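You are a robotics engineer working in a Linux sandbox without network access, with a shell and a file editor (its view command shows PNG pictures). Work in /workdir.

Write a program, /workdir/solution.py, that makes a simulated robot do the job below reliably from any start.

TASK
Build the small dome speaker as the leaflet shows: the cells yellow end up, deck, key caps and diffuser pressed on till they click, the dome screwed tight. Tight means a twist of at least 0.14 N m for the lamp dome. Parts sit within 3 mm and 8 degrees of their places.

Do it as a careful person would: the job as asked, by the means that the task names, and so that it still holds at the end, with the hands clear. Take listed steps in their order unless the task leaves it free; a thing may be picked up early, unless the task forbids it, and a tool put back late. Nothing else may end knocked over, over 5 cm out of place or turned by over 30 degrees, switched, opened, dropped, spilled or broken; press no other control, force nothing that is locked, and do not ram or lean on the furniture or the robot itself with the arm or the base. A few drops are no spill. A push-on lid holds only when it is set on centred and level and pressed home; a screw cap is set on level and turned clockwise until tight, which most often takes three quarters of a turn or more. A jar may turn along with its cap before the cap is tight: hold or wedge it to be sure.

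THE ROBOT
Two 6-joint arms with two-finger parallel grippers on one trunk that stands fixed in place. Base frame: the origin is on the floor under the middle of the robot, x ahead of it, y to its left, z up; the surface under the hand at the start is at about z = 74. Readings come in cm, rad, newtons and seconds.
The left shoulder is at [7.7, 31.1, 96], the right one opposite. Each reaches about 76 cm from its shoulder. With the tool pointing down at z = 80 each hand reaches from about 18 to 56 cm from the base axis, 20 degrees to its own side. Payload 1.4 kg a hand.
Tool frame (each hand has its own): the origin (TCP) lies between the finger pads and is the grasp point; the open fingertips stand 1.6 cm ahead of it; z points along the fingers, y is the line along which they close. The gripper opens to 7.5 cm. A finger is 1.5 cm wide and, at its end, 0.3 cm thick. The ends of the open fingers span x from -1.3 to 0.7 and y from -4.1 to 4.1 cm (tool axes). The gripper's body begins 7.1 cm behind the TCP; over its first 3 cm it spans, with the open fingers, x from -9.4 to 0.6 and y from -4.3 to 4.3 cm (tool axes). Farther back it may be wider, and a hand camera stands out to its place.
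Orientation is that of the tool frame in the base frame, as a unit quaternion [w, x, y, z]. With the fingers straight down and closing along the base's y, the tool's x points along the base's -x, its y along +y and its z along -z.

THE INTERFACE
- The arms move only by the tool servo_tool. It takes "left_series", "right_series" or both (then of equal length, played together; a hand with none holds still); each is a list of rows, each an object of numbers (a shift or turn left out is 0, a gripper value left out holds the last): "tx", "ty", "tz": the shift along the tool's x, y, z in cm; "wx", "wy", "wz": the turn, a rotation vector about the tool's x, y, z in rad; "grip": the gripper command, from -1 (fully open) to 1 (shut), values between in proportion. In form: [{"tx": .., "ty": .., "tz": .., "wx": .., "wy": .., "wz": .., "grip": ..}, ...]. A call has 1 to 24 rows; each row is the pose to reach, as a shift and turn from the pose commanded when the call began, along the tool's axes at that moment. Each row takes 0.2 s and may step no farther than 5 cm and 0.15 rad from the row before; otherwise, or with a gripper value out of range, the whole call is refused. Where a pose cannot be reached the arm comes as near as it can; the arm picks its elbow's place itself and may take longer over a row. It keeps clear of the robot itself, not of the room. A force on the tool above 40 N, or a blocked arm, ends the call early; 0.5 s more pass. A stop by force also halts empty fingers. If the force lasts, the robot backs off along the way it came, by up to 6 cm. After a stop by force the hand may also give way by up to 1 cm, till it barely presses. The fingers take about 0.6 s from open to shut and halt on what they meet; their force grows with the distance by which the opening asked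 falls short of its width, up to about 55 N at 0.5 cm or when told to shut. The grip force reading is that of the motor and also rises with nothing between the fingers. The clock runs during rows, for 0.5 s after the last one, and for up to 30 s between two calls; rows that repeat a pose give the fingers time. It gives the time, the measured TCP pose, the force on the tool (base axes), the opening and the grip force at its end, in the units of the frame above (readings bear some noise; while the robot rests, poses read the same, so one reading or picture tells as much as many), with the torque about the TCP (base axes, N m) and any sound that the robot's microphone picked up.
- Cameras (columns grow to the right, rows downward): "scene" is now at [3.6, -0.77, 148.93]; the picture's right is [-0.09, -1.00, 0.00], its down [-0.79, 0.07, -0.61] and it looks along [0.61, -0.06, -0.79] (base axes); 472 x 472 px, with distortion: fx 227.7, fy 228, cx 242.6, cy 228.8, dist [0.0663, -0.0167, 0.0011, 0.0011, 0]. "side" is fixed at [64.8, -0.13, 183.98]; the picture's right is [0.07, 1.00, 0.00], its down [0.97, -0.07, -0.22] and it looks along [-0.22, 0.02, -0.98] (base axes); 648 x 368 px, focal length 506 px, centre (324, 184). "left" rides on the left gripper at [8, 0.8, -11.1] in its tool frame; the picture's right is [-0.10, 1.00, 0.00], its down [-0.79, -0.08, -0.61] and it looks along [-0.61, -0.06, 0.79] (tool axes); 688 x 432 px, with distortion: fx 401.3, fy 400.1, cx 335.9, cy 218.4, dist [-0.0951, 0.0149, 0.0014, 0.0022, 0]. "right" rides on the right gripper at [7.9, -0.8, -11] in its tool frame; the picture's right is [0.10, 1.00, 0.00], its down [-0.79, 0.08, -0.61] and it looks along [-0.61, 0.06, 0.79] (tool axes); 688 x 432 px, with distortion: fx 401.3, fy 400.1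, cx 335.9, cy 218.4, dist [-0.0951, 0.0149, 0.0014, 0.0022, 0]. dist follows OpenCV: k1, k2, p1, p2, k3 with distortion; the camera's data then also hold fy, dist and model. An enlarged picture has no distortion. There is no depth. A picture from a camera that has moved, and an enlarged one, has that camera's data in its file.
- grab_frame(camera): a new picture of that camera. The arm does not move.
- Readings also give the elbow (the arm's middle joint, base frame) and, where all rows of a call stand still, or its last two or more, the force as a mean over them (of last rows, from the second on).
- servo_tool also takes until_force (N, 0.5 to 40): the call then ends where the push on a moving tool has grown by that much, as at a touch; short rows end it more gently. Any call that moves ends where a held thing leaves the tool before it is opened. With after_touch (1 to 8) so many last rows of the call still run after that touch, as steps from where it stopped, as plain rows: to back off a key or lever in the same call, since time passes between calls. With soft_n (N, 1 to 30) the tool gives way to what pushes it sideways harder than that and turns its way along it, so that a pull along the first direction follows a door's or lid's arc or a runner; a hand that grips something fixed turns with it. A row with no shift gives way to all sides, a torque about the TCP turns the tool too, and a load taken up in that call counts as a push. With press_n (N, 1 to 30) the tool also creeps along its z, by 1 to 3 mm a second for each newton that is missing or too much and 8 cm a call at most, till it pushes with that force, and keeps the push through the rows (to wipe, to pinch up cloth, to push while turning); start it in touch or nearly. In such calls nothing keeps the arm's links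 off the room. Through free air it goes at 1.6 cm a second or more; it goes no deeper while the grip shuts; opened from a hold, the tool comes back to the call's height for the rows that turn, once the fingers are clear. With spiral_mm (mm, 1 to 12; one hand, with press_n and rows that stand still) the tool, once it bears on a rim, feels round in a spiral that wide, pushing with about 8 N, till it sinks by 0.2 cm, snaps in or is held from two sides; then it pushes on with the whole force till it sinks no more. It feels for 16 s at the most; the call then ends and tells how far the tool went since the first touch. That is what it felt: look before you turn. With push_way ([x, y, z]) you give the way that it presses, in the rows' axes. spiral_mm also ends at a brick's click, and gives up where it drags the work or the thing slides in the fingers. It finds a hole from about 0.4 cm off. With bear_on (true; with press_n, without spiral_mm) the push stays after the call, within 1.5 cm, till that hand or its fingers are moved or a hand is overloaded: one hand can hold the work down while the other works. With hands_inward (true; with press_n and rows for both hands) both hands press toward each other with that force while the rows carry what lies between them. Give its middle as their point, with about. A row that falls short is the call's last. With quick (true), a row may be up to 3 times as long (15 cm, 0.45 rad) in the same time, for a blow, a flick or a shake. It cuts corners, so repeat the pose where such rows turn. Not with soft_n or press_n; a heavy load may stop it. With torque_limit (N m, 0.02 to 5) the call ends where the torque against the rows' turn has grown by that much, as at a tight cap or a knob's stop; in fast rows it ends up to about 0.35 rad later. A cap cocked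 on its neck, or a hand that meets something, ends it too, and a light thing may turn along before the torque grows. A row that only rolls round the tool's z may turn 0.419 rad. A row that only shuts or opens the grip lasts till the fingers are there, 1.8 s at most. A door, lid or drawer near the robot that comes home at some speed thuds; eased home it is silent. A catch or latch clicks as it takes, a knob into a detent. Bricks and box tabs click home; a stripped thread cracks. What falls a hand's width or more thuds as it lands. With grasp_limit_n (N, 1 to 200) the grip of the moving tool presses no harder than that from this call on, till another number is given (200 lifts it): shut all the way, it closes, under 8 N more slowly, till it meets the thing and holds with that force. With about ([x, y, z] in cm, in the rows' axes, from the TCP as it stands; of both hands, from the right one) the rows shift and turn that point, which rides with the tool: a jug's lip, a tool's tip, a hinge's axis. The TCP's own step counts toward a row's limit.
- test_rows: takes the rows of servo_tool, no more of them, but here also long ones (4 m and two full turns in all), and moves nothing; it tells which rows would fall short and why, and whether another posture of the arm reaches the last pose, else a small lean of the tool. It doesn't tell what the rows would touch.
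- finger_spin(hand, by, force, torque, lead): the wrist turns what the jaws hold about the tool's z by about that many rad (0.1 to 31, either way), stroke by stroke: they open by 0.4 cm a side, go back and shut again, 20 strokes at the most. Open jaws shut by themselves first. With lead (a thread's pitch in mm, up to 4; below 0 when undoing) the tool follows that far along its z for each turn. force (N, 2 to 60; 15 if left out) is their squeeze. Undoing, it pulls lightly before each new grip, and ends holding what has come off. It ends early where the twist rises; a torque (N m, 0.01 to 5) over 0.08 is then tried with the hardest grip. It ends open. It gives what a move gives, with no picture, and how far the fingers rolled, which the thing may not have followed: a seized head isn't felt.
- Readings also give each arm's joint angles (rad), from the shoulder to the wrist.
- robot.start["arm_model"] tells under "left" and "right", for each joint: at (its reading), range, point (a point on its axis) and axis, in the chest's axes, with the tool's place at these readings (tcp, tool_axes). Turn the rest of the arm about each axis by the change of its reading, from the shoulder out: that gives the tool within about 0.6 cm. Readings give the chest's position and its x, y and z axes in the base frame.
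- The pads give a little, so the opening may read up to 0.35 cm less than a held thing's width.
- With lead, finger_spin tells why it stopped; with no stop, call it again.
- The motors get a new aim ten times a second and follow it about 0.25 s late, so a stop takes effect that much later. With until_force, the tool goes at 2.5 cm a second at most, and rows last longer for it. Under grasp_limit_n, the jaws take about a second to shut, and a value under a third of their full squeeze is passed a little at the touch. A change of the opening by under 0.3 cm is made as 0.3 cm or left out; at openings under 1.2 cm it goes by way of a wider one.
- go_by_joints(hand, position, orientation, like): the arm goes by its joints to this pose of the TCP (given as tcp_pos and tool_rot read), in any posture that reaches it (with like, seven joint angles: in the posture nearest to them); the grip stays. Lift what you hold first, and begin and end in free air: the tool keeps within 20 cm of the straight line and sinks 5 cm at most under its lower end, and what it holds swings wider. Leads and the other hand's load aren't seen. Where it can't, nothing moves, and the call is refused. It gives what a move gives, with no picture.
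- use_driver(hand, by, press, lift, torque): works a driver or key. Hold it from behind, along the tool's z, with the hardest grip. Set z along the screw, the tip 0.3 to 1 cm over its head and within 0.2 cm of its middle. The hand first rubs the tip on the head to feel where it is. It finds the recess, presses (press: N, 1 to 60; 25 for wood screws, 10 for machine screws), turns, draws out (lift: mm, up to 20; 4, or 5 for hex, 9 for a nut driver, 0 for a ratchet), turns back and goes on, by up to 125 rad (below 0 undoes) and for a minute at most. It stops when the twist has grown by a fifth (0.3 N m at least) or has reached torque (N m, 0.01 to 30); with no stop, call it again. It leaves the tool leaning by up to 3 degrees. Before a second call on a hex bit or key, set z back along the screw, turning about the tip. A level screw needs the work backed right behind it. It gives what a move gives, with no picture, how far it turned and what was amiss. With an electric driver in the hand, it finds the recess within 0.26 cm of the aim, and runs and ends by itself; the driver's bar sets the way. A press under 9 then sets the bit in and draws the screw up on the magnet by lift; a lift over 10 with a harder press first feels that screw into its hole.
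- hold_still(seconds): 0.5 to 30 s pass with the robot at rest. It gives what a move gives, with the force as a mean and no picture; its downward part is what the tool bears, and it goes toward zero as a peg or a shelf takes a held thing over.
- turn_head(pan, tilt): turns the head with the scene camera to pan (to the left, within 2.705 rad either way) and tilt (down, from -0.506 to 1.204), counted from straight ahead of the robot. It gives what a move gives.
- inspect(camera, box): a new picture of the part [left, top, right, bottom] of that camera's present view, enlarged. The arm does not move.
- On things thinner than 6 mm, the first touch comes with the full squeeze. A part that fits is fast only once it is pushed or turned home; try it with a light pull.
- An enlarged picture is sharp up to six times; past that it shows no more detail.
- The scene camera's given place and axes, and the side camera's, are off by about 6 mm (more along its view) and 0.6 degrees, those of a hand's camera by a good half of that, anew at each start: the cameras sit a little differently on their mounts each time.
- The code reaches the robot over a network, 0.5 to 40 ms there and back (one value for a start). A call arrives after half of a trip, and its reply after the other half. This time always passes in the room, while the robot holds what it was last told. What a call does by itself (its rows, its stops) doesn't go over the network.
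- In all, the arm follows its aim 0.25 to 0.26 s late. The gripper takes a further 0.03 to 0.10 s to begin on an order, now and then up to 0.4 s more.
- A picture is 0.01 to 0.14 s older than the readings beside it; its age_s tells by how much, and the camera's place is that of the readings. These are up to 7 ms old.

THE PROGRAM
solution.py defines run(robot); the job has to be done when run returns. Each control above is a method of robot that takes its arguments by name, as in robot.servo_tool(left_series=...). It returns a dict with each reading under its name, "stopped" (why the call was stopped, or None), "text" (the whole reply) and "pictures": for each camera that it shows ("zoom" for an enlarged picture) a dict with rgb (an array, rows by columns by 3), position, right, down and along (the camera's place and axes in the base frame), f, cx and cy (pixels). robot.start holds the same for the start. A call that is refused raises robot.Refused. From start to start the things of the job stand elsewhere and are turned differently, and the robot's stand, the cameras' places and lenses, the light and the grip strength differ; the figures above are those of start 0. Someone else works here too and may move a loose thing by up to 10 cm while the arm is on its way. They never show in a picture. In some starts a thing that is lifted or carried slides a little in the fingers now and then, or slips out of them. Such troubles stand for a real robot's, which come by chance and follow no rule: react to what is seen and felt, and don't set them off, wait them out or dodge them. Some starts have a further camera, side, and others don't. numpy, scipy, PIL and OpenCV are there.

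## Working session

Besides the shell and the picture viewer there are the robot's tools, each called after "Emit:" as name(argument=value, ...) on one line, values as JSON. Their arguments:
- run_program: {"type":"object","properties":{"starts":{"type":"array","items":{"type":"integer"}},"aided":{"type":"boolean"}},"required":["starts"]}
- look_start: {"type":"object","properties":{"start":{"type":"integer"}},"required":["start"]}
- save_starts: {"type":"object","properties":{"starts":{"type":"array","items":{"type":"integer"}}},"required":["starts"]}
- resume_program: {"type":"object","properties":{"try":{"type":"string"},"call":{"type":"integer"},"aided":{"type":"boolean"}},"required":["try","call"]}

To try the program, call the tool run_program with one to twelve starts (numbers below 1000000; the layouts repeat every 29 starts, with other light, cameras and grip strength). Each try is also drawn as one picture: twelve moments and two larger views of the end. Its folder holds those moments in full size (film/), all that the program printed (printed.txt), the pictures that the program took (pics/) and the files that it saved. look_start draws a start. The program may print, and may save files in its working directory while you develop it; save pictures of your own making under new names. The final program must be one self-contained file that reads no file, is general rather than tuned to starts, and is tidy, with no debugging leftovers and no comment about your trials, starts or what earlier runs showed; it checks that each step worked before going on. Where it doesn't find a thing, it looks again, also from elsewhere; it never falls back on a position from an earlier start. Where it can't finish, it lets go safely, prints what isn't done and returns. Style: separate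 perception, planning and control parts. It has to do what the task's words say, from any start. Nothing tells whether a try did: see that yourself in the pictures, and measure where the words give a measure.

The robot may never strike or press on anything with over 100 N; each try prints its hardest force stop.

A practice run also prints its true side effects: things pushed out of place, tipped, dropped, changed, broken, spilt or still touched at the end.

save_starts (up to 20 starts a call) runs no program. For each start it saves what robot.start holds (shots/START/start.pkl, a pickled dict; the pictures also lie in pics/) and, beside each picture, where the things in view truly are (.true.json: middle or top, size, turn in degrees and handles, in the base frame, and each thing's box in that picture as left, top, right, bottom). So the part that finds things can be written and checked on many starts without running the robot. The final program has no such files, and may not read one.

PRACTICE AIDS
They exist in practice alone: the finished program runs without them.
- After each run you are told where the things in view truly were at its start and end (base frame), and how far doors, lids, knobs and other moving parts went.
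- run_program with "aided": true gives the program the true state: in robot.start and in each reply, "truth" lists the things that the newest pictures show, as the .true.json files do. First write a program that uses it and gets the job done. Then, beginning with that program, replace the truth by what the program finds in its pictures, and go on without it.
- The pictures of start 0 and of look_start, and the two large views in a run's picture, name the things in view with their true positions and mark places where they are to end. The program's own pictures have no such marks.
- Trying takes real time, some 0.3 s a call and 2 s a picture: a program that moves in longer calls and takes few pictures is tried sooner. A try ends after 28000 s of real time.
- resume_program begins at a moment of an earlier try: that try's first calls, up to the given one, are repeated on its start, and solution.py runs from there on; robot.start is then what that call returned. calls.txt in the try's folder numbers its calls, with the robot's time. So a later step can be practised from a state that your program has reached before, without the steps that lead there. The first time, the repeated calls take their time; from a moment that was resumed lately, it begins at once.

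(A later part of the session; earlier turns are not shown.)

```bash
cd /workdir; cat src/22_fit.py
```

```text
class Match:
    """A shape laid onto a picture: its pose in the camera's frame and how well it agrees."""

    def __init__(self, view, shape, frame, spread, others=()):
        """Looks for the shape near frame; spread is the covariance of that guess along its own axes."""
        self.view, self.shape, self.others = view, shape, others
        self.frame, self.score, self.samples, self.information = frame, 0.0, 0.0, np.zeros((6, 6))
        certainty, random = np.linalg.inv(spread), np.random.default_rng(0)
        outline = Outline(view, shape, frame, others)
        if outline.count < 12:
            return
        slopes = outline.slopes(frame)
        doubt = 3 * np.sqrt(np.percentile(((slopes @ spread) * slopes).sum(1), 90))
        if doubt > 24:
            self._slide(spread)
        for reach, blur, trials, widths in ((24, 1.5, 150, (5, 4, 3, 3, 2, 2, 1.5, 1.5)),
                                            (10, 1.2, 60, (3, 2, 2, 1.5, 1.2, 1.2)), (4, 1.0, 1, (1.5, 1, 1, 1))):
            if reach > max(10, 2.4 * doubt):
                continue
            if self.frame is not frame:
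                outline = Outline(view, shape, self.frame, others)
            if outline.count < 12:
                return
            slopes = outline.slopes(self.frame)
            scatter = np.linalg.inv(slopes.T @ slopes * 6 / (outline.count * (0.45 * reach) ** 2) + certainty)
            steps = random.normal(size=(trials, 6)) @ np.linalg.cholesky(scatter).T
            steps[0] = 0
            prior = difference(self.frame, frame), certainty
            step, score, self.information = descend(outline, self.frame, prior, reach, blur, steps, widths)
            self.frame = nudged(self.frame, step)
        self.samples = outline.weights.sum()
        self.score = score / self.samples

    def _slide(self, spread):
        """Moves the shape across the picture to where its edges and colours agree best."""
        middle = np.array([0, 0, self.shape.height / 2])
        here = self.view.project(apply(self.frame, middle))
        slopes = np.array([self.view.project(apply(nudged(self.frame, 1e-4 * step), middle)) - here
                           for step in np.eye(6)]).T / 1e-4
        scatter = slopes @ spread @ slopes.T + 9 * np.eye(2)
        shifts, scores = slide_scores(self.view, self.shape, self.frame, self.others,
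                                      min(3.5 * np.sqrt(np.diag(scatter).max()), 260))
        scores -= 0.005 * ((shifts @ np.linalg.inv(scatter)) * shifts).sum(1)
        self.frame = nudged(self.frame, spread @ slopes.T @ np.linalg.solve(scatter, shifts[scores.argmax()]))

    def merit(self):
        return self.score * min(1.0, 0.1 + 1.2 * self.colour_score())

    def colour_score(self):
        pixels, colours = surface_samples(self.view, self.shape, self.frame, self.others)
        return float(colour_agreement(self.view.tones(pixels, 1.0), colours).mean()) if len(pixels) else 0.5


def surface_samples(view, shape, frame, others, count=40):
    """Pixels that should show the shape, with the colour of each."""
    corners = view.project(apply(frame, shape.corners()))
    grid = np.meshgrid(*np.linspace(corners.min(0), corners.max(0), 18).T)
    pixels = np.stack(grid, -1).reshape(-1, 2)
    pixels = pixels[view.contains(pixels)]
    rays = view.rays(pixels)
    depth, colours = cast_scene([(shape, frame)], rays)
    keep = np.flatnonzero((depth < cast_scene(others, rays)[0]) & (colours != UNKNOWN))
    keep = np.random.default_rng(0).permutation(keep)[:count]
    return pixels[keep], colours[keep]


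def colour_agreement(tones, colours):
    """From 0 to 1, for tones (samples x ... x 3) against one colour for each sample."""
    expected = TONES[colours].reshape((len(colours),) + (1,) * (tones.ndim - 2) + (3,))
    vivid = np.linalg.norm(expected[..., 1:], axis=-1)
    hue = expected[..., 1:] / (vivid[..., None] + 1e-6)
    miss = tones - expected
    fading = (miss[..., 1:] * hue).sum(-1)
    turning = miss[..., 1] * hue[..., 1] - miss[..., 2] * hue[..., 0]
    return np.exp(-0.5 * ((miss[..., 0] / 0.8) ** 2 + (fading / (0.18 + 0.32 * vivid)) ** 2
                          + (turning / (0.17 + 0.08 * vivid)) ** 2))


def slide_scores(view, shape, frame, others, reach):
    """Shifts of the shape's image by up to reach pixels, and how well the picture agrees with each."""
    size = view.focal[0] * shape.radius / max(frame[2, 3], 5.0)
    blur = float(max(np.clip(np.round(size / 16), 2, 4), np.ceil(reach / 70)))
    line = np.arange(-np.ceil(reach / blur), np.ceil(reach / blur) + 1) * blur
    shifts = np.stack(np.meshgrid(line, line), -1).reshape(-1, 2).astype(np.float32)
    scores = np.zeros(len(shifts))
    outline = Outline(view, shape, frame, others, spacing=float(np.clip(size / 4, 4, 24)))
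    if outline.count:
        pixels, normals = outline.place(frame)
        across, along = (view.tones((pixels + blur * way)[:, None] + shifts, blur)
                         - view.tones((pixels - blur * way)[:, None] + shifts, blur)
                         for way in (normals, normals[:, ::-1] * (1, -1)))
        strength = np.maximum(outline.response(across) - np.linalg.norm(along, axis=-1), 0)
        half = np.where(outline.contrast.any(1), 0.2, 0.06)[:, None]
        scores += outline.weights @ (strength / (strength + half)) / outline.weights.sum()
    pixels, colours = surface_samples(view, shape, frame, others)
    if len(pixels):
        scores += 0.5 * colour_agreement(view.tones(pixels[:, None] + shifts, blur), colours).mean(0)
    return shifts, scores


def search_table(views, shape, rests, others):
    """Matches of a shape anywhere on the table, the best first, each with its pose in the base frame.

    views are (view, camera pose) pairs, rests the poses in which the shape may rest on the origin of
    the table top, and others the (shape, pose) pairs of the things that are known to be there.
    """
    seeds = [seed for x in np.arange(24, 72, 9.0) for y in np.arange(-66, 56, 9.0)
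             for seed in _seeds(views, shape.core(), rests, np.array([x, y, TABLE]))]
    taken = [(apply(place, (0, 0, other.height / 2))[:2], other.radius) for other, place in others]
    matches = []
    for _, place, view, camera in sorted(seeds, key=lambda seed: -seed[0]):
        middle = apply(place, (0, 0, shape.height / 2))[:2]
        if len(matches) == 7 or any(np.hypot(*(middle - at)) < 0.7 * (radius + shape.radius) for at, radius in taken):
            continue
        if all(np.linalg.norm((place - other)[:3, 3]) > 0.7 or place[:3, 2] @ other[:3, 2] < 0.95
               for _, other in matches):
            hiding = [(other, inverse(camera) @ other_place) for other, other_place in others]
            spread = variances(0.3, 0.3, 0.3, 0.03, 0.03, 0.1)
            match = match_any_heading(view, shape, inverse(camera) @ place, spread, hiding)
            match.score *= min(1.0, match.samples / (1 + 0.7 * Outline(view, shape, match.frame).weights.sum()))
            matches.append((match, camera @ match.frame))
    return sorted(matches, key=lambda entry: -entry[0].merit())


def offside(view, camera, point):
    """How far from the middle of a picture a point shows; 1 at its border."""
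    return np.abs(2 * view.project(apply(inverse(camera), point)) / (view.width, view.height) - 1).max()


def most_central(views, point):
    return min(views, key=lambda entry: offside(*entry[:2], point))


def _seeds(views, shape, rests, spot):
    """The likeliest places of a round shape within a few cm of a spot on the table."""
    view, camera = most_central(views, spot + (0, 0, shape.height / 2))
    square = np.stack(np.meshgrid(*[np.linspace(-5.5, 5.5, 28)] * 2, [rests[0][2, 3] + min(shape.height, 2) / 2]), -1)
    pixels = view.project(apply(inverse(camera), spot + square.reshape(1, -1, 3)))
    agreement = colour_agreement(view.tones(pixels, 1.0), np.array([shape.main_colour()]))
    if offside(view, camera, spot) > 1.1 or agreement.max() < 0.6:
        return
    for rest in rests:
        place = shifted(rest, spot)
        frame, middle = inverse(camera) @ place, apply(place, (0, 0, shape.height / 2))
        scale = view.focal[0] / frame[2, 3]
        shifts, scores = slide_scores(view, shape, frame, (), 5.2 * scale)
        for _ in range(2):
            best = shifts[scores.argmax()]
            ray = camera[:3, :3] @ view.rays(view.project(apply(inverse(camera), middle)) + best)
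            found = camera[:3, 3] + ray * (middle[2] - camera[2, 3]) / ray[2]
            yield scores.max(), shifted(place, found - middle), view, camera
            scores = scores * (np.linalg.norm(shifts - best, axis=1) > 1.5 * shape.radius * scale)


def match_any_heading(view, shape, frame, spread, others):
    """Matches a shape whose turn about its own axis may be far from that of frame."""
    plain, details = Match(view, shape, frame, spread, others), shape.details()
    if not details.rings:
        return plain
    core = Match(view, shape.core(), frame, spread, others)
    if core.score < 0.25:
        return plain

    def support(outline, trial):
        if not outline.count:
            return 0.0
        return outline.peaks(trial, 1, 1.2, 1)[1][:, 0] @ outline.weights / (outline.weights.sum() + 10)

    trials = []
    for sector in range(0, 360, 24):
        outline = Outline(view, details, core.frame @ upright(0, 0, 0, sector * DEG), others, spacing=5.0)
        trials += [(support(outline, core.frame @ upright(0, 0, 0, yaw)), yaw)
                   for yaw in (sector + np.arange(-12, 12, 3)) * DEG]
    yaws = []
    for _, yaw in sorted(trials, reverse=True):
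        if len(yaws) < 3 and all(abs(wrap(yaw - other)) > 15 * DEG for other in yaws):
            yaws.append(yaw)
    near = variances(0.15, 0.15, 0.15, 0.02, 0.02, 0.04)
    matches = [Match(view, shape, core.frame @ upright(0, 0, 0, yaw), near, others) for yaw in yaws] + [plain]
    return max(matches, key=lambda match: support(Outline(view, details, match.frame, others, 5.0), match.frame))
```

```bash
cd /workdir; cat src/25_world.py
```

```text
class Belief:
    """A Kalman filter over named groups of small errors."""

    def __init__(self):
        self.mean, self.covariance, self.slots = np.zeros(0), np.zeros((0, 0)), {}

    def __getitem__(self, key):
        return self.mean[self.slots[key]]

    def renew(self, key, covariance, kept=0.0):
        """Keeps a share of what is known of a group of errors and draws the rest anew."""
        if key not in self.slots:
            self.slots[key] = slice(len(self.mean), len(self.mean) + len(covariance))
            self.mean, self.covariance = (np.pad(a, (0, len(covariance))) for a in (self.mean, self.covariance))
        slot = self.slots[key]
        self.mean[slot] *= kept
        self.covariance[slot] *= kept
        self.covariance[:, slot] *= kept
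        self.loosen(key, (1 - kept ** 2) * covariance)

    def loosen(self, key, covariance):
        self.covariance[self.slots[key], self.slots[key]] += covariance

    def predict(self, camera, node):
        """The pose of a node in a camera's frame, and its covariance."""
        frame, slopes = self._linearised(camera, node)
        return frame, slopes @ self.covariance @ slopes.T

    def surprise(self, camera, node, seen, information):
        """The squared miss of a pose that was seen, in standard deviations."""
        frame, spread = self.predict(camera, node)
        miss = difference(frame, seen)
        return miss @ np.linalg.solve(np.eye(6) + information @ spread, information) @ miss

    def update(self, camera, node, seen, information):
        before = self.mean.copy()
        for _ in range(3):
            frame, slopes = self._linearised(camera, node)
            miss = difference(frame, seen) + slopes @ (self.mean - before)
            cross = self.covariance @ slopes.T
            gain = cross @ np.linalg.solve(np.eye(6) + information @ slopes @ cross, information)
            self.mean = before + gain @ miss
            if np.abs(miss).max() < 0.02:
                break
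        self.covariance -= gain @ cross.T
        self.covariance = (self.covariance + self.covariance.T) / 2

    def _linearised(self, camera, node):
        frame, slopes = inverse(camera.pose()) @ node.pose(), np.zeros((6, len(self.mean)))
        for key in set(camera.keys() + node.keys()):
            for i in range(self.slots[key].start, self.slots[key].stop):
                self.mean[i] += 1e-5
                slopes[:, i] = difference(frame, inverse(camera.pose()) @ node.pose()) / 1e-5
                self.mean[i] -= 1e-5
        return frame, slopes


class Node:
    """Something whose pose hangs on that of a parent (None for the base), with an uncertain error."""

    def __init__(self, belief, parent=None, frame=np.eye(4), spread=np.zeros((6, 6))):
        self.belief = belief
        self.attach(parent, frame, spread)

    def attach(self, parent, frame, spread):
        self.parent, self.frame = parent, frame
        self.belief.renew(self, spread)

    def local(self):
        return nudged(self.frame, self.belief[self])

    def pose(self):
        return self.parent.pose() @ self.local() if self.parent else self.local()

    def keys(self):
        return [self] + (self.parent.keys() if self.parent else [])


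class Hand(Node):
    """What is known of one arm: its readings, and how far its tool truly lies from them."""

    WOBBLE = variances(0.035, 0.035, 0.035, 0.0012, 0.0012, 0.0012)   # what joint offsets don't explain
    PLAY = 0.0021                                                     # of the first joint, either way

    def __init__(self, belief, start, side):
        super().__init__(belief, spread=self.WOBBLE)
        self.side, self.kinematics, self.slack = side, Kinematics(start, side), 0.0
        belief.renew((self, "joints"), variances(0.02, 0.02, 0.02, 0.06, 0.06, 0.06, 0.001))
        self.joints = np.array(start[side + "_joint angles"], float)[Kinematics.JOINTS]
        self.reading = self._tool_reading(start)
        self.take(start)
        self.lens = View(start["pictures"][side])
        self.camera = Node(belief, self, inverse(self.reading) @ self.lens.frame,
                           variances(0.3, 0.3, 0.5, 0.006, 0.006, 0.006))
        self.fingers, self.has_seen_fingers = Node(belief, self), False

    def _tool_reading(self, reply):
        w, x, y, z = reply[self.side + "_tool_rot"]
        return pose(reply[self.side + "_tcp_pos"], Rotation.from_quat([x, y, z, w]).as_matrix())

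    def take(self, reply):
        self.gap, self.gripping = reply[self.side + "_finger_gap"], reply[self.side + "_gripper_force"] > 5
        self.force, self.torque = np.array(reply[self.side + "_ft_force"]), np.array(reply[self.side + "_torque"])
        self.move_to(self._tool_reading(reply), np.array(reply[self.side + "_joint angles"])[Kinematics.JOINTS])

    def move_to(self, reading, guess):
        joints = self.kinematics.solve(reading, guess)
        joints = guess if joints is None else joints
        step = difference(self.reading, reading)
        travel = max(np.linalg.norm(step[:3]) + 15 * np.linalg.norm(step[3:]) - 0.05, 0.0)
        self.belief.renew(self, self.WOBBLE, np.exp(-travel / 12))
        self.slack = float(np.clip(self.slack + (joints[0] - self.joints[0]) / self.PLAY, -1, 1))
        self.reading, self.joints = reading, joints

    def unsettle(self):
        """Allows for the joints' offsets having been misjudged."""
        self.belief.loosen((self, "joints"), variances(0.002, 0.002, 0.002, 0.004, 0.004, 0.004, 0))

    def offsets(self):
        """True joint angles less those that are read."""
        errors = self.belief[self, "joints"]
        return errors[:6] - np.eye(6)[0] * self.slack * (self.PLAY + errors[6])

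    def pose(self):
        return nudged(self.kinematics.forward(self.joints + self.offsets())[0], self.belief[self])

    def keys(self):
        return [self, (self, "joints")]

    def joints_for(self, tool, guess=None):
        """The joint readings at which the tool truly has this pose, or None."""
        joints = self.kinematics.solve(nudged(tool, -self.belief[self]), guess)
        return None if joints is None else joints - self.offsets()


class Part(Node):
    """One part. Its parent is the table, a hand or the foot; without one it has not been found."""

    def __init__(self, belief, design):
        super().__init__(belief)
        self.design, self.name, self.shape = design, design.name, design.shape
        self.done = False
        self.false_leads = []       # places where it was taken to be and was not
        self.beyond = []            # the hands that have failed to reach it

    def whole(self):
        """What moves when the part is pushed: the part itself, or the foot once it has been fitted."""
        return self.parent if self.done and isinstance(self.parent, Part) else self

    def is_known(self):
        return self.parent is not None and (not isinstance(self.parent, Part) or self.parent.is_known())

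    def lose(self):
        self.whole().parent = None

    def middle(self):
        return apply(self.pose(), (0, 0, self.shape.height / 2))

    def is_seated(self, proud=0.0):
        """Whether the part is in its place on the foot, or at most proud over it."""
        miss = self.local()[:3, 3] - self.design.seat
        return (isinstance(self.parent, Part) and np.hypot(*miss[:2]) < 0.25 and -0.35 < miss[2] < proud + 0.25
                and lean_of(self.local()) < 5 * DEG)

    def doubt(self, *sigmas):
        """Allows for the part having shifted along, and turned about, its parent's axes."""
        pivot = np.array([0, 0, 1.0]) if isinstance(self.parent, Hand) else self.local()[:3, 3]
        self.belief.loosen(self, spread_about(self.local(), pivot, sigmas))

    def unsettle(self):
        """Allows for the part having slid in the fingers, on the table or off its seat."""
        if isinstance(self.parent, Hand):
            self.doubt(0.4, 0.05, 0.4, 0.05, 0.15, 0.05)
        elif isinstance(self.whole().parent, Part):
            self.doubt(0.3, 0.3, 0.8, 0.1, 0.1, 0.1)
        else:
            self.whole().doubt(0.8, 0.8, 0.1, 0, 0, 0.15)


class World:
    """The parts and hands as the cameras have seen them."""

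    def __init__(self, robot):
        self.robot, self.belief = robot, Belief()
        self.table = Node(self.belief, None, upright(0, 0, TABLE), variances(0, 0, 0.3, 0, 0, 0))
        self.hands = {side: Hand(self.belief, robot.start, side) for side in ("left", "right")}
        self.parts = [Part(self.belief, design) for design in designs()]
        self.foot = self.parts[0]
        self.head, self.head_lens = None, None

    def take(self, reply):
        for hand in self.hands.values():
            hand.take(reply)

    def known(self, but=()):
        return [part for part in self.parts if part.is_known() and part not in but]

    def held_by(self, hand):
        return next((part for part in self.parts if part.parent is hand), None)

    def seat(self, part):
        return self.foot.pose() @ pose(part.design.seat)

    def headroom(self, part):
        """How far over its seat a part clears all that has been built."""
        top = max((each.design.seat[2] + each.shape.height for each in self.parts if each.done), default=0.0)
        return max(part.design.entry, top - part.design.seat[2])

    def rest(self, part, frame, shift, turn):
        """Takes a part to lie loose at this pose, give or take a shift (cm) and a turn about the vertical."""
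        if part.whole() is not part:
            part, frame = self.foot, frame @ inverse(part.local())
        local = inverse(self.table.pose()) @ frame
        part.attach(self.table, local, spread_about(local, local[:3, 3], (shift, shift, 0.15, 0.004, 0.004, turn)))

    def hold(self, part, hand, grip):
        """Takes a part to be clamped by a hand, whose jaws have centred it."""
        local = inverse(hand.pose()) @ part.pose()
        local[1, 3] -= apply(local, apply(grip, (0, 0, 1)))[1]
        part.attach(hand, local, spread_about(local, np.array([0, 0, 1.0]), (0.08, 0.03, 0.08, 0.02, 0.03, 0.03)))

    def settle(self, part, place):
        """Takes a part to have been let go on its seat."""
        local = upright(*part.design.seat, yaw_of(inverse(self.foot.pose()) @ place))
        part.attach(self.foot, local, variances(0.05, 0.05, 0.3, 0.015, 0.015, 0.02))
        self.foot.doubt(0.1, 0.1, 0, 0, 0, 0.02)

    # ---- searching the table

    def head_views(self):
        """Enlarged pictures of the head camera that cover the table, each with the camera."""
        if self.head is None:
            self.robot.turn_head(pan=-0.1, tilt=1.0)
            self.head_lens = View(self.robot.grab_frame(camera="scene")["pictures"]["scene"])
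            self.head = Node(self.belief, None, self.head_lens.frame, variances(0.6, 0.6, 1.0, 0.01, 0.01, 0.01))
        views = []
        for x, y in ((48, 36), (48, 9), (48, -18), (48, -46), (28, 24), (28, -4), (28, -32)):
            spot = apply(inverse(self.head_lens.frame), (x, y, TABLE + 2))
            pixel, half = self.head_lens.project(spot), self.head_lens.focal[0] * 20 / spot[2]
            views.append((self._enlarged("scene", pixel - half, pixel + half), self.head))
        return views

    def is_still_there(self, part, views):
        view, camera = most_central([(view, camera.pose(), camera) for view, camera in views], part.middle())[::2]
        return self.sight(camera, view, part) > 0

    def find(self, part, views, least_promise=0.22):
        """Searches the table for a lost part in some (view, camera) pairs; tells whether it was found."""
        others = [(other.shape, other.pose()) for other in self.known()]
        rest = upright(0, 0, TRAY_FLOOR / 2 + part.done * part.design.seat[2], yaw_of(part.pose()))
        matches = search_table([(view, camera.pose()) for view, camera in views], part.shape, [rest], others)

        def promise(entry):
            refuted = sum(np.hypot(*(entry[1][:2, 3] - lead[:2])) < 2.5 for lead in part.false_leads)
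            return entry[0].merit() * 0.7 ** refuted * (entry[1][0, 3] < 69)

        best = max(matches, key=promise, default=None)
        if best is None or promise(best) < least_promise:
            return False
        match, place = best
        self.rest(part, upright(*place[:2, 3], TABLE + rest[2, 3], yaw_of(place)), 2.0, 0.2)
        self._accept(dict(views)[match.view], part, match)
        return True

    # ---- looking at what is known

    def _enlarged(self, camera, low, high):
        box = [round(float(value), 1) for value in (*low, *high)]
        return View(self.robot.inspect(camera=camera, box=box)["pictures"]["zoom"])

    def picture(self, hand, points, margin):
        """A picture of a hand's camera, enlarged to hold these points with a margin (cm) around them."""
        seen = apply(inverse(hand.camera.pose()), points)
        pixels, scale = hand.lens.project(seen), hand.lens.focal[0] / max(np.median(seen[:, 2]), 8)
        size = np.array([hand.lens.width, hand.lens.height], float)
        low, high = np.clip(pixels.min(0) - margin * scale, 0, size), np.clip(pixels.max(0) + margin * scale, 0, size)
        half = size / 2 * min(1.0, max(((high - low) / size).max(), scale / 70, 1 / 6))
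        middle = np.clip((low + high) / 2, half, size - half)
        view = self._enlarged(hand.side, middle - half, middle + half)
        hand.move_to(view.frame @ inverse(hand.camera.frame), hand.joints)
        return view

    def overview(self, hand):
        return self._enlarged(hand.side, (0, 0), (hand.lens.width, hand.lens.height)), hand.camera

    def picture_of(self, hand, parts):
        doubt = max(np.trace(self.belief.predict(hand.camera, part)[1][:3, :3]) for part in parts) ** 0.5
        points = np.concatenate([apply(part.pose(), part.shape.corners()) for part in parts])
        return self.picture(hand, points, 0.6 + 2 * doubt)

    def sight(self, camera, view, part, matcher=Match, wide=True):
        """Looks for a part where a picture should show it, then around there, and learns from it.

        Returns how much of it should show, as a number below zero if it is not there.
        """
        scenery, whole, showing = self._scenery(camera, part), part.whole(), 0.0
        trusted = self.belief.mean.copy(), self.belief.covariance.copy(), whole.frame
        # A part in the fingers or on the speaker may be in deep shade, where clear edges have to do without colour.
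        near = 0.3, 0.18, 10, np.inf if part.parent is self.table else 0.48
        for least_score, least_merit, least_samples, clear_score in (near, (0.4, 0.28, 25, np.inf))[:1 + wide]:
            frame, spread = self.belief.predict(camera, part)
            leeway = 2 * spread + variances(0.08, 0.08, 0.08, 0.012, 0.012, 0.02)
            match = matcher(view, part.shape, frame, leeway, scenery)
            if match.samples < least_samples:
                break
            showing = showing or match.samples
            if match.score > clear_score or match.score > least_score and match.merit() > least_merit:
                if whole.parent is self.table:
                    self._follow(part, camera.pose() @ match.frame, np.sqrt(np.trace(spread[:3, :3])))
                if self._accept(camera, part, match):
                    return showing
                if camera.parent:
                    camera.parent.unsettle()
            part.unsettle()
        self.belief.mean, self.belief.covariance, whole.frame = trusted
        return -showing

    def _follow(self, part, seen, doubt):
        """Takes a loose part to have been moved if it shows far from where it was."""
        was = part.pose()
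        turn = yaw_of(seen @ inverse(was))
        if np.hypot(*(seen - was)[:2, 3]) > max(1.5, 1.7 * doubt) or abs(turn) > 0.15:
            self.rest(part, pose((*seen[:2, 3], was[2, 3]), rot((0, 0, turn)) @ was[:3, :3]), 2.0, 0.2)

    def look(self, hand, part, matcher=Match):
        return self.sight(hand.camera, self.picture_of(hand, [part]), part, matcher) > 0

    def look_at_fingers(self, hand):
        """Learns where the camera sits on the hand."""
        tips = [(x, y * (hand.gap / 2 + 1), z) for z, x, _, _ in FINGER[:2] for y in (-1, 1)]
        view = self.picture(hand, apply(hand.pose(), tips), 1.5)
        frame, spread = self.belief.predict(hand.camera, hand.fingers)
        shape = fingers_shape(hand.gap)
        matches = [Match(view, shape, shifted(frame, (0, 0, depth)), spread) for depth in np.linspace(-1.5, 1.5, 7)]
        best = max(matches, key=lambda match: match.score)
        best = Match(view, shape, best.frame, spread / 4)
        hand.has_seen_fingers = best.score > 0.5 and self._accept(hand.camera, hand.fingers, best)

    def sight_fingers(self, camera, view, hand):
        frame, spread = self.belief.predict(camera, hand.fingers)
        others = [(part.shape, inverse(camera.pose()) @ part.pose()) for part in self.known()
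                  if np.linalg.norm(part.middle() - hand.pose()[:3, 3]) < 14]
        match = Match(view, fingers_shape(hand.gap), frame, 2 * spread + variances(*[0.03] * 3, *[0.002] * 3), others)
        return match.score > 0.3 and self._accept(camera, hand.fingers, match)

    def _scenery(self, camera, part):
        """What else may show in a picture of a part, in the camera's frame."""
        back, here = inverse(camera.pose()), part.middle()
        bodies = [(fingers_shape(hand.gap), back @ hand.pose()) for hand in self.hands.values()
                  if np.linalg.norm(hand.pose()[:3, 3] - here) < 16 or hand is camera.parent]
        return bodies + [(other.shape, back @ other.pose()) for other in self.known(but=[part])
                         if np.linalg.norm(other.middle() - here) < 9 + other.shape.radius + part.shape.radius]

    def _accept(self, camera, node, match):
        """Learns from a match, unless it goes against what is known."""
        ray, size = inverse(match.frame)[:3, 3], match.shape.radius
        noise = variances(0.012, 0.012, 0.012, *[0.002 + 0.012 / size] * 3)
        noise[:3, :3] += np.outer(ray, ray) * (0.002 + 0.008 / size) ** 2
        information = 0.3 * match.information
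        information = np.linalg.solve(np.eye(6) + information @ noise, information)
        if self.belief.surprise(camera, node, match.frame, information) > 35:
            return False
        self.belief.update(camera, node, match.frame, information)
        return True
```

```bash
cd /workdir; cat src/30_plan.py src/40_control.py
```

```text
# ======================================================================
# Planning
# ======================================================================

@lru_cache(maxsize=64)
def hand_balls(gap):
    """The gripper, its wrist and its camera as balls (x, y, z, radius) in the tool's frame."""
    balls = []
    for z in (1.55, 1.2, 0.8, 0.3, -0.3, -1.1, -1.9, -2.7, -3.5, -4.3, -5.0, -6.0, -6.9):
        front, inner, outer = (np.interp(-z, -FINGER[:, 0], FINGER[:, i]) for i in (1, 2, 3))
        for x in np.linspace(front, FINGER_BACK, 2 + int((FINGER_BACK - front) / 0.5)):
            balls += [(x, side * (gap / 2 + y), z, 0.0) for side in (-1, 1)
                      for y in np.linspace(max(inner, 0), outer, 2 + int((outer - inner) / 1.2))]
    balls += [(x, y, -8.4, 1.6) for x in np.linspace(-8.4, -0.4, 6) for y in np.linspace(-3.6, 3.6, 6)]
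    balls += [(-4.4, 0, z, 4.2) for z in (-12, -16, -20, -24)]
    balls += [(8.6, y, -12.2, 3.0) for y in (-0.8, 0.8)] + [(3.5, 0, -13, 2.0)]
    return np.array(balls)


def part_balls(part):
    """Points on the rims of a part, in its own frame."""
    balls = []
    for x, y, _, radius, bottom, top in part.design.solids:
        angles = np.linspace(0, 2 * np.pi, 6 + int(6 * radius), endpoint=False)
        for z in np.linspace(bottom, top, 2 + int((top - bottom) / 2)):
            balls += [(x + radius * np.cos(a), y + radius * np.sin(a), z, 0.0) for a in angles]
    return np.array(balls)


def moved_balls(frame, balls):
    return np.c_[apply(frame, balls[:, :3]), balls[:, 3]]


class Room:
    """The free space around one hand."""

    def __init__(self, world, hand, without=None):
        self.parts = [(part.pose(), inverse(part.pose()), np.array(part.design.solids, float).T)
                      for part in world.known(but=[without]) if part.parent is not hand]
        self.table = world.table.pose()[2, 3]
        other, = (each for each in world.hands.values() if each is not hand)
        elbow, wrist = other.kinematics.forward(other.joints)[2][2:4]
        gripper = hand_balls(other.gap)
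        gripper = np.r_[gripper[gripper[:, 3] > 0], gripper[gripper[:, 3] == 0][::12] + (0, 0, 0, 0.7)]
        self.other_arm = np.r_[moved_balls(other.pose(), gripper), np.c_[np.linspace(elbow, wrist, 7), np.full(7, 5.0)]]

    def clearance(self, balls, floor):
        """How far some balls keep from everything, a plane at floor over the table included."""
        points, radii = balls[:, :3], balls[:, 3]
        least = (points[:, 2] - 1.3 * radii).min() - self.table - floor
        low, high = points.min(0) - 9, points.max(0) + 9
        for place, back, (x, y, inner, outer, bottom, top) in self.parts:
            if (place[:2, 3] > low[:2]).all() and (place[:2, 3] < high[:2]).all():
                local = apply(back, points)
                ring = np.hypot(local[:, :1] - x, local[:, 1:2] - y)
                side = np.maximum(np.where(inner > 0, inner - ring, -np.inf), ring - outer)
                over = np.maximum(bottom - local[:, 2:], local[:, 2:] - top)
                distance = np.hypot(np.maximum(side, 0), np.maximum(over, 0)) + np.minimum(np.maximum(side, over), 0)
                least = min(least, (distance.min(1) - radii).min())
        coarse = np.r_[balls[radii > 0], balls[::10]]
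        apart = cdist(coarse[:, :3], self.other_arm[:, :3]) - coarse[:, 3:] - self.other_arm[:, 3]
        return min(least, apart.min() - 2.0, FAR_EDGE - (points[:, 0] + radii).max())


FAR_EDGE = 73.0     # the hands stay short of the leaflet and of what stands behind the trays


def is_folded(hand, tool):
    """Whether the hand's camera would come close to its own shoulder."""
    return np.hypot(*(apply(tool, (8.6, 0, -12.2))[:2] - hand.kinematics.base)) < 10.0


def strain(hand, tool):
    """A cost for the arm's posture at a pose of its tool; infinite where it cannot get there."""
    joints = hand.joints_for(tool)
    if joints is None:
        return np.inf
    spare = np.minimum(joints - hand.kinematics.limits[:, 0], hand.kinematics.limits[:, 1] - joints)
    spare[2] -= 0.25
    if spare.min() < 0.04 or is_folded(hand, tool):
        return np.inf
    return float((np.maximum(0, 1 - spare / 0.4) ** 2).sum() * 2 + 0.12 * joints[5] ** 2 + (joints[4] - np.pi / 2) ** 2)


def grip_pose(design, heading, tilt, side):
    """The tool's pose in a part's frame when it holds the part."""
    rotation = hand_rotation(heading, tilt)
    spot = {"foot": (side * POST_X, 0, 0), "grille": 4.55 * side * rotation[:, 1]}.get(design.name, (0, 0, 0))
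    pad = np.array([0.5 * np.sin(tilt) - 0.1, 0, FINGER_TIP])
    height = design.grip_height + max((FINGER_BACK - pad[0]) * np.sin(tilt), 0)
    return pose(np.array(spot) + (0, 0, height) - rotation @ pad, rotation)


TAKE_SPARE, LEAVE_SPARE = 0.6, 0.35     # between each open jaw and the part


def opening(design, spare):
    return float(np.clip(design.width + 2 * spare, 1.4, FULL_GAP))


@dataclass
class Transfer:
    """How a part gets to a goal: the tool's pose on the part, and the part's pose in the end."""

    grip: np.ndarray
    goal: np.ndarray


def plan_transfer(world, hand, part, goals):
    """The best way for a hand to take a part and set it at one of some (pose, cost) goals, or None."""
    design, start = part.design, part.pose()
    ends = {"take": (Room(world, hand), TAKE_SPARE, part.shape.height - design.grip_height + 2.8),
            "leave": (Room(world, hand, without=part), LEAVE_SPARE, world.headroom(part) + 3.0)}
    known = {}

    def cost_at(end, tool):
        key = end, (tool.round(2) + 0.0).tobytes()
        if key not in known:
            room, spare, lift = ends[end]
            known[key] = strain(hand, tool)
            if np.isfinite(known[key]):
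                clearance = room.clearance(moved_balls(tool, hand_balls(opening(design, spare))), 0.0)
                known[key] += 4 * max(0.0, 1 - clearance / 0.6) ** 2 if clearance > 0.1 else np.inf
            if np.isfinite(known[key]):
                known[key] += 0.3 * strain(hand, shifted(tool, (0, 0, lift)))
        return known[key]

    takes = []
    for side in (-1, 1) if design.name in ("foot", "grille") else (1,):
        for heading in np.arange(0, 360, 90 if design.name == "board" else 10) * DEG:
            for tilt in np.arange(0, 45, 4) * DEG:
                grip = grip_pose(design, heading, tilt, side)
                takes.append((cost_at("take", start @ grip) + 6 * (tilt - 0.07) ** 2, grip))
    best, least = None, np.inf
    for take_cost, grip in sorted(takes, key=lambda take: take[0])[:60]:
        for goal, goal_cost in goals:
            if take_cost + goal_cost < least:
                cost = take_cost + goal_cost + cost_at("leave", goal @ grip)
                if cost < least:
                    best, least = Transfer(grip, goal), cost
    return best


def has_room(world, part, place, margin):
    return all(np.hypot(*(other.middle() - place[:3, 3])[:2]) > other.shape.radius + part.shape.radius + margin
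               for other in world.known(but=[part]))


def sites(world):
    """Goals for the foot, where both hands reach it well and its cups face the robot."""
    places = [(world.table.pose() @ upright(x, y, 0), np.hypot(x - 32, y)) for x in (32, 29) for y in (0, -4, 4, -8, 8)]
    free = [(place, cost) for place, cost in places if has_room(world, world.foot, place, 4)]
    place, _ = min(free or places, key=lambda entry: entry[1])
    return [(place @ upright(0, 0, 0, (turn - 80) * DEG), (turn / 40) ** 2) for turn in range(-170, 181, 10)]


def seats(world, part):
    """Goals for a part on the speaker."""
    turns = (0,) if part.design.keyed else range(0, 360, 10)
    return [(world.seat(part) @ upright(0, 0, 0, turn * DEG), 0.0) for turn in turns]


def free_spots(world, hand, part):
    """Goals on the bare table between the robot and the trays, where a part has room."""
    side = np.sign(hand.kinematics.base[1])
    places = [world.table.pose() @ upright(x, side * y, 0) for x in (29, 26) for y in (20, 26, 14, 32)]
    places = [place for place in places if has_room(world, part, place, 4)][:3]
    return [(place @ upright(0, 0, 0, turn * DEG), rank) for rank, place in enumerate(places)
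            for turn in range(0, 360, 30)]


def plan_spot(world, hand, part):
    """Where a hand can set down the part that it holds, or None."""
    room, balls = Room(world, hand), hand_balls(opening(part.design, LEAVE_SPARE))
    grip = inverse(part.local())
    for place, _ in sorted(free_spots(world, hand, part), key=lambda goal: goal[1] + strain(hand, goal[0] @ grip)):
        if room.clearance(moved_balls(place @ grip, balls), 0.0) > 0.1:
            return place
    return None


def plan_stroke(world, hand, part):
    """The upright grip from which a hand can turn a part farthest clockwise, and that angle."""
    room, balls, step = Room(world, hand, without=part), hand_balls(opening(part.design, TAKE_SPARE)), 5 * DEG
    best, free = (None, 0.0), 0
    for heading in np.arange(-2 * np.pi, 2 * np.pi, step):
        grip = grip_pose(part.design, heading, 0.0, 1)
        tool = part.pose() @ grip
        is_free = strain(hand, tool) < 1.2 and room.clearance(moved_balls(tool, balls), 0.0) > 0.3
        free = free + 1 if is_free else 0
        if (free - 1) * step > best[1]:
            best = grip, (free - 1) * step
    return best


def view_pose(point, rotation, distance, angle=22 * DEG):
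    """A pose of the tool from which its camera sees a point clear of the fingers."""
    return pose(point - rotation @ (8 - distance * np.sin(angle), 0, distance * np.cos(angle) - 11), rotation)


def plan_view(world, hand, point, distance, turn, tilt):
    """A free pose from which a hand's camera sees a point, or None.

    The hand is tilted by about tilt, and turned by about turn from the way that its arm points.
    """
    room, balls, heading = Room(world, hand), hand_balls(FULL_GAP), hand.kinematics.bearing(point) + turn
    options = [(abs(swing) / 20 + abs(lean) / 10 + back / 4, swing, lean, back) for swing in range(-120, 121, 20)
               for lean in (-20, -10, 0, 10, 20, 30) for back in (0, 3, 6, 10)]
    for _, swing, lean, back in sorted(options):
        tool = view_pose(point, hand_rotation(heading + swing * DEG, tilt + lean * DEG), distance + back)
        if strain(hand, tool) < 4 and room.clearance(moved_balls(tool, balls), TRAY_RIM) > 2:
            return tool
    return None


def interpolate(hand, start, goal, stride):
    """Tool poses and joint readings on an arc about the arm's base; None if out of reach."""
    first, last = hand.joints_for(start), hand.joints_for(goal)
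    if first is None or last is None:
        return None
    length = max(np.linalg.norm((goal - start)[:3, 3]), 32 * np.linalg.norm(difference(start, goal)[3:]),
                 28 * np.abs(last - first).max())
    path, base, limits = [], hand.kinematics.base, hand.kinematics.limits
    ends = np.array([(np.hypot(*(end[:2, 3] - base)), hand.kinematics.bearing(end[:3, 3]), end[2, 3])
                     for end in (start, goal)])
    for share in np.linspace(0, 1, 2 + int(length / stride))[1:]:
        blend = first + share * (last - first) + hand.offsets()
        radius, bearing, z = ends[0] + share * (ends[1] - ends[0])
        tool = pose((base[0] + radius * np.cos(bearing), base[1] + radius * np.sin(bearing), z),
                    hand.kinematics.forward(blend)[0][:3, :3])
        joints = hand.joints_for(tool, blend)
        if joints is None or (joints < limits[:, 0]).any() or (joints > limits[:, 1]).any():
            return None
        path.append((tool, joints))
    return path


def plan_route(world, hand, goal, gap):
    """The lowest free way for a hand and its load: up, across and down. Returns its corners, or None."""
    start, room = hand.pose(), Room(world, hand)
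    balls = np.concatenate([hand_balls(hand.gap), hand_balls(gap)[::3]]
                           + [moved_balls(part.local(), part_balls(part)) for part in world.parts if part.parent is hand])

    def clearance(tool):
        return room.clearance(moved_balls(tool, balls), TRAY_RIM - 0.5)

    def is_free(first, last, margin):
        path = interpolate(hand, first, last, 1.2)
        return path is not None and all(clearance(tool) >= margin for tool, _ in path[::2] + path[1::2])

    def corners_over(end):
        margin, inward = min(1.0, clearance(end) - 0.2), np.r_[unit(hand.kinematics.base - end[:2, 3]), 0]
        for height in (0, 1.5, 3, 5, 7.5, 10, 13, 17):
            for pull in (0, 3, 6):
                corner = shifted(end, pull * inward + (0, 0, height))
                if np.isfinite(strain(hand, corner)) or not height + pull:
                    if clearance(corner) >= 1.0 and is_free(end, corner, margin):
                        yield height + pull, corner
                    break

    pairs = [(a + b, up, down) for (a, up), (b, down) in product(corners_over(start), corners_over(goal))]
    for _, up, down in sorted(pairs, key=lambda pair: pair[0]):
        if is_free(up, down, 1.0):
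            return [up, down, goal]
    return None


# ======================================================================
# Control
# ======================================================================

class Trouble(Exception):
    """A step has not worked."""


class Arm:
    """Moves one soft arm. The poses given to it are true poses of its tool."""

    ROW = ("tx", "ty", "tz", "wx", "wy", "wz")
    STIFFNESS = 100.0 * np.array([70, 70, 66, 12, 10, 10])      # N cm for a rad of each joint
    FRICTION_LAG = 0.35                                         # how far the tool trails its command

    def __init__(self, world, side):
        self.world, self.hand = world, world.hands[side]
        self.command = self.hand.reading
        self.heard = ""

    def play(self, commands, grip=None, **options):
        """Runs through some commanded poses; tells whether the arm went to the end."""
        poses, last = [], self.command
        for command in commands:
            step = difference(last, command)
            count = 1 + int(max(np.linalg.norm(step[:3]) / 4.5, np.linalg.norm(step[3:]) / 0.12))
            poses += [nudged(last, step * (i + 1) / count) for i in range(count)]
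            last = command
        for first in range(0, len(poses), 16):
            batch = poses[first:first + 16]
            rows = [dict(zip(self.ROW, difference(self.command, each).tolist())) for each in batch]
            if grip is not None:
                rows = [row | {"grip": grip} for row in rows]
            try:
                reply = self.world.robot.servo_tool(**{self.hand.side + "_series": rows}, **options)
            except self.world.robot.Refused as refusal:
                raise Trouble(f"a move was refused: {refusal}") from refusal
            self.world.take(reply)
            self.heard += reply["text"]
            cut_short = reply["stopped"] or "out of reach" in reply["text"]
            self.command = self.hand.reading if cut_short else batch[-1]
            if cut_short:
                return False
        return True

    # ---- the gripper

    def set_gap(self, gap):
        self.play([self.command], grip=float(np.clip(1 - 2 * gap / FULL_GAP, -1, 1)))

    def clamp(self, force):
        self.play([self.command], grip=1.0, grasp_limit_n=force)

    # ---- free motion

    def travel(self, goal, gap=None):
        """Goes to a pose around whatever is in the way, and sets the jaws to a gap."""
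        corners = plan_route(self.world, self.hand, goal, gap or self.hand.gap)
        if corners is None:
            raise Trouble(f"the {self.hand.side} hand has no free way")
        start = self.hand.pose()
        for corner, stride in zip(corners, (2.0, 3.0, 1.5)):
            if np.abs(corner - start).max() > 1e-6:
                path = interpolate(self.hand, start, corner, stride)
                commands = [self.hand.kinematics.forward(joints)[0] for _, joints in path]
                if not self.play(commands):
                    raise Trouble(f"the {self.hand.side} hand was stopped on its way")
                self.command = nudged(self.command, 0.4 * difference(self.command, self.hand.reading))
            if gap and abs(gap - self.hand.gap) > 0.25:
                self.set_gap(gap)
            start = corner
        self.come_to_rest()

    def come_to_rest(self):
        """Waits till the arm stands still, since a picture is a little older than its readings."""
        for _ in range(4):
            before = self.hand.joints
            self.play([self.command])
            if np.abs(self.hand.joints - before).max() < 0.003:
                break

    def move_toward(self, tool, rows=1):
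        """Moves the command by as much as the tool lies from a pose."""
        joints = self.hand.joints_for(tool, self.hand.joints)
        if joints is None:
            raise Trouble(f"the {self.hand.side} hand cannot reach")
        self._move_command(self.hand.kinematics.forward(joints)[0], rows)

    def _move_command(self, wanted, rows):
        reading = self.hand.reading
        goal = pose(self.command[:3, 3] + (wanted - reading)[:3, 3],
                    wanted[:3, :3] @ reading[:3, :3].T @ self.command[:3, :3])
        step = difference(self.command, goal)
        if not self.play([nudged(self.command, step * (i + 1) / rows) for i in range(rows)]):
            raise Trouble(f"the {self.hand.side} hand was stopped")

    def rise(self, height):
        """Goes straight up, slowly."""
        self.move_toward(shifted(self.hand.pose(), (0, 0, height + 2 * self.FRICTION_LAG)), 2 + int(height / 0.8))

    # ---- motion close to things

    def steer(self, goal, point):
        """Brings a point of the tool right over where it lies at the goal, without going down."""
        for _ in range(5):
            miss = apply(goal, point) - apply(self.hand.pose(), point)
            if np.hypot(*miss[:2]) < 0.15 and np.linalg.norm(difference(self.hand.pose(), goal)[3:]) < 1.5 * DEG:
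                break
            self.move_toward(shifted(goal, (0, 0, -miss[2])), 1 + int(np.hypot(*miss[:2])))

    def lower(self, goal, point, height, step=0.25, gain=0.6):
        """Steers a point of the tool down to a height over where it lies at the goal.

        Ends early where something holds the tool up. Returns the height that is left over the goal.
        """
        lost, allowance = 0.0, 0.7 + 2 * self.FRICTION_LAG
        while True:
            now = self.hand.pose()
            spot = apply(now, point)
            miss = apply(goal, point) - spot
            left = -miss[2] - height
            if left < 0.06 or lost > allowance and (self.hand.reading - self.command)[2, 3] > 0.8:
                return -miss[2]
            drop = float(np.clip(left, 0.12, max(step, 0.4 * left) if lost < 0.3 else step))
            turn = rot(gain * rotvec(goal[:3, :3] @ now[:3, :3].T))
            self.move_toward(pose(spot + (*gain * miss[:2], -drop), turn @ now[:3, :3]) @ pose(-point),
                             1 + int(drop / 0.5))
            sunk = spot[2] - apply(self.hand.pose(), point)[2]
            lost = max(0.0, lost + drop - sunk)
            if sunk > 0.6 * drop and allowance > 0.7:
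                lost, allowance = 0.0, 0.7

    def _bearing(self, joints, point, force):
        """The command that makes a point of the tool push straight down while the joints stay as they are."""
        tool, jacobian, _ = self.hand.kinematics.forward(joints + self.hand.offsets())
        push = np.array([0, 0, -force])
        yielding = jacobian.T @ np.r_[push, np.cross(tool[:3, :3] @ point, push)] / self.STIFFNESS
        return self.hand.kinematics.forward(joints + yielding)[0]

    def ease(self):
        """Takes the push off whatever the tool bears on."""
        sunk = self.hand.reading[2, 3] - self.command[2, 3]
        self.play([nudged(self.command, share * difference(self.command, self.hand.reading))
                   for share in np.linspace(0, 1, 2 + int(max(sunk, 0) / 1.5))[1:]])

    def press(self, point, forces, done):
        """Pushes a point of the tool straight down with growing force till done() says so."""
        joints, trim = self.hand.joints, inverse(self.hand.reading) @ self.command
        for force in forces:
            if done():
                break
            step = difference(self.command, self._bearing(joints, point, force) @ trim)
            if not self.play([nudged(self.command, share * step) for share in (0.5, 1, 1)]):
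                break
        self.ease()
        return done()

    def twist(self, axis, sweep, push, torque):
        """Turns the tool clockwise about the vertical through a point, pushing down, till it meets a torque.

        Returns the torque that it met at the end.
        """
        tool = self.hand.pose()
        point = apply(inverse(tool), axis)

        def go_through(*angles):
            joints = [self.hand.joints_for(turned_about(tool, axis, -each), self.hand.joints) for each in angles]
            return all(each is not None for each in joints) and self.play([self._bearing(each, point, push)
                                                                           for each in joints])

        angle, felt, moving = 0.0, [0.0] * 3, go_through(0, 0, 0)
        while moving and angle < sweep and np.mean(felt) < torque:
            step = min(float(np.clip(0.7 * (torque - felt[-1]), 0.03, 0.2)), 0.03 + angle, 0.01 + sweep - angle)
            moving = go_through(angle + step / 2, angle + step)
            angle, felt = angle + step, felt[1:] + [self.hand.torque[2]]
        self.ease()
        return float(np.mean(felt))
```

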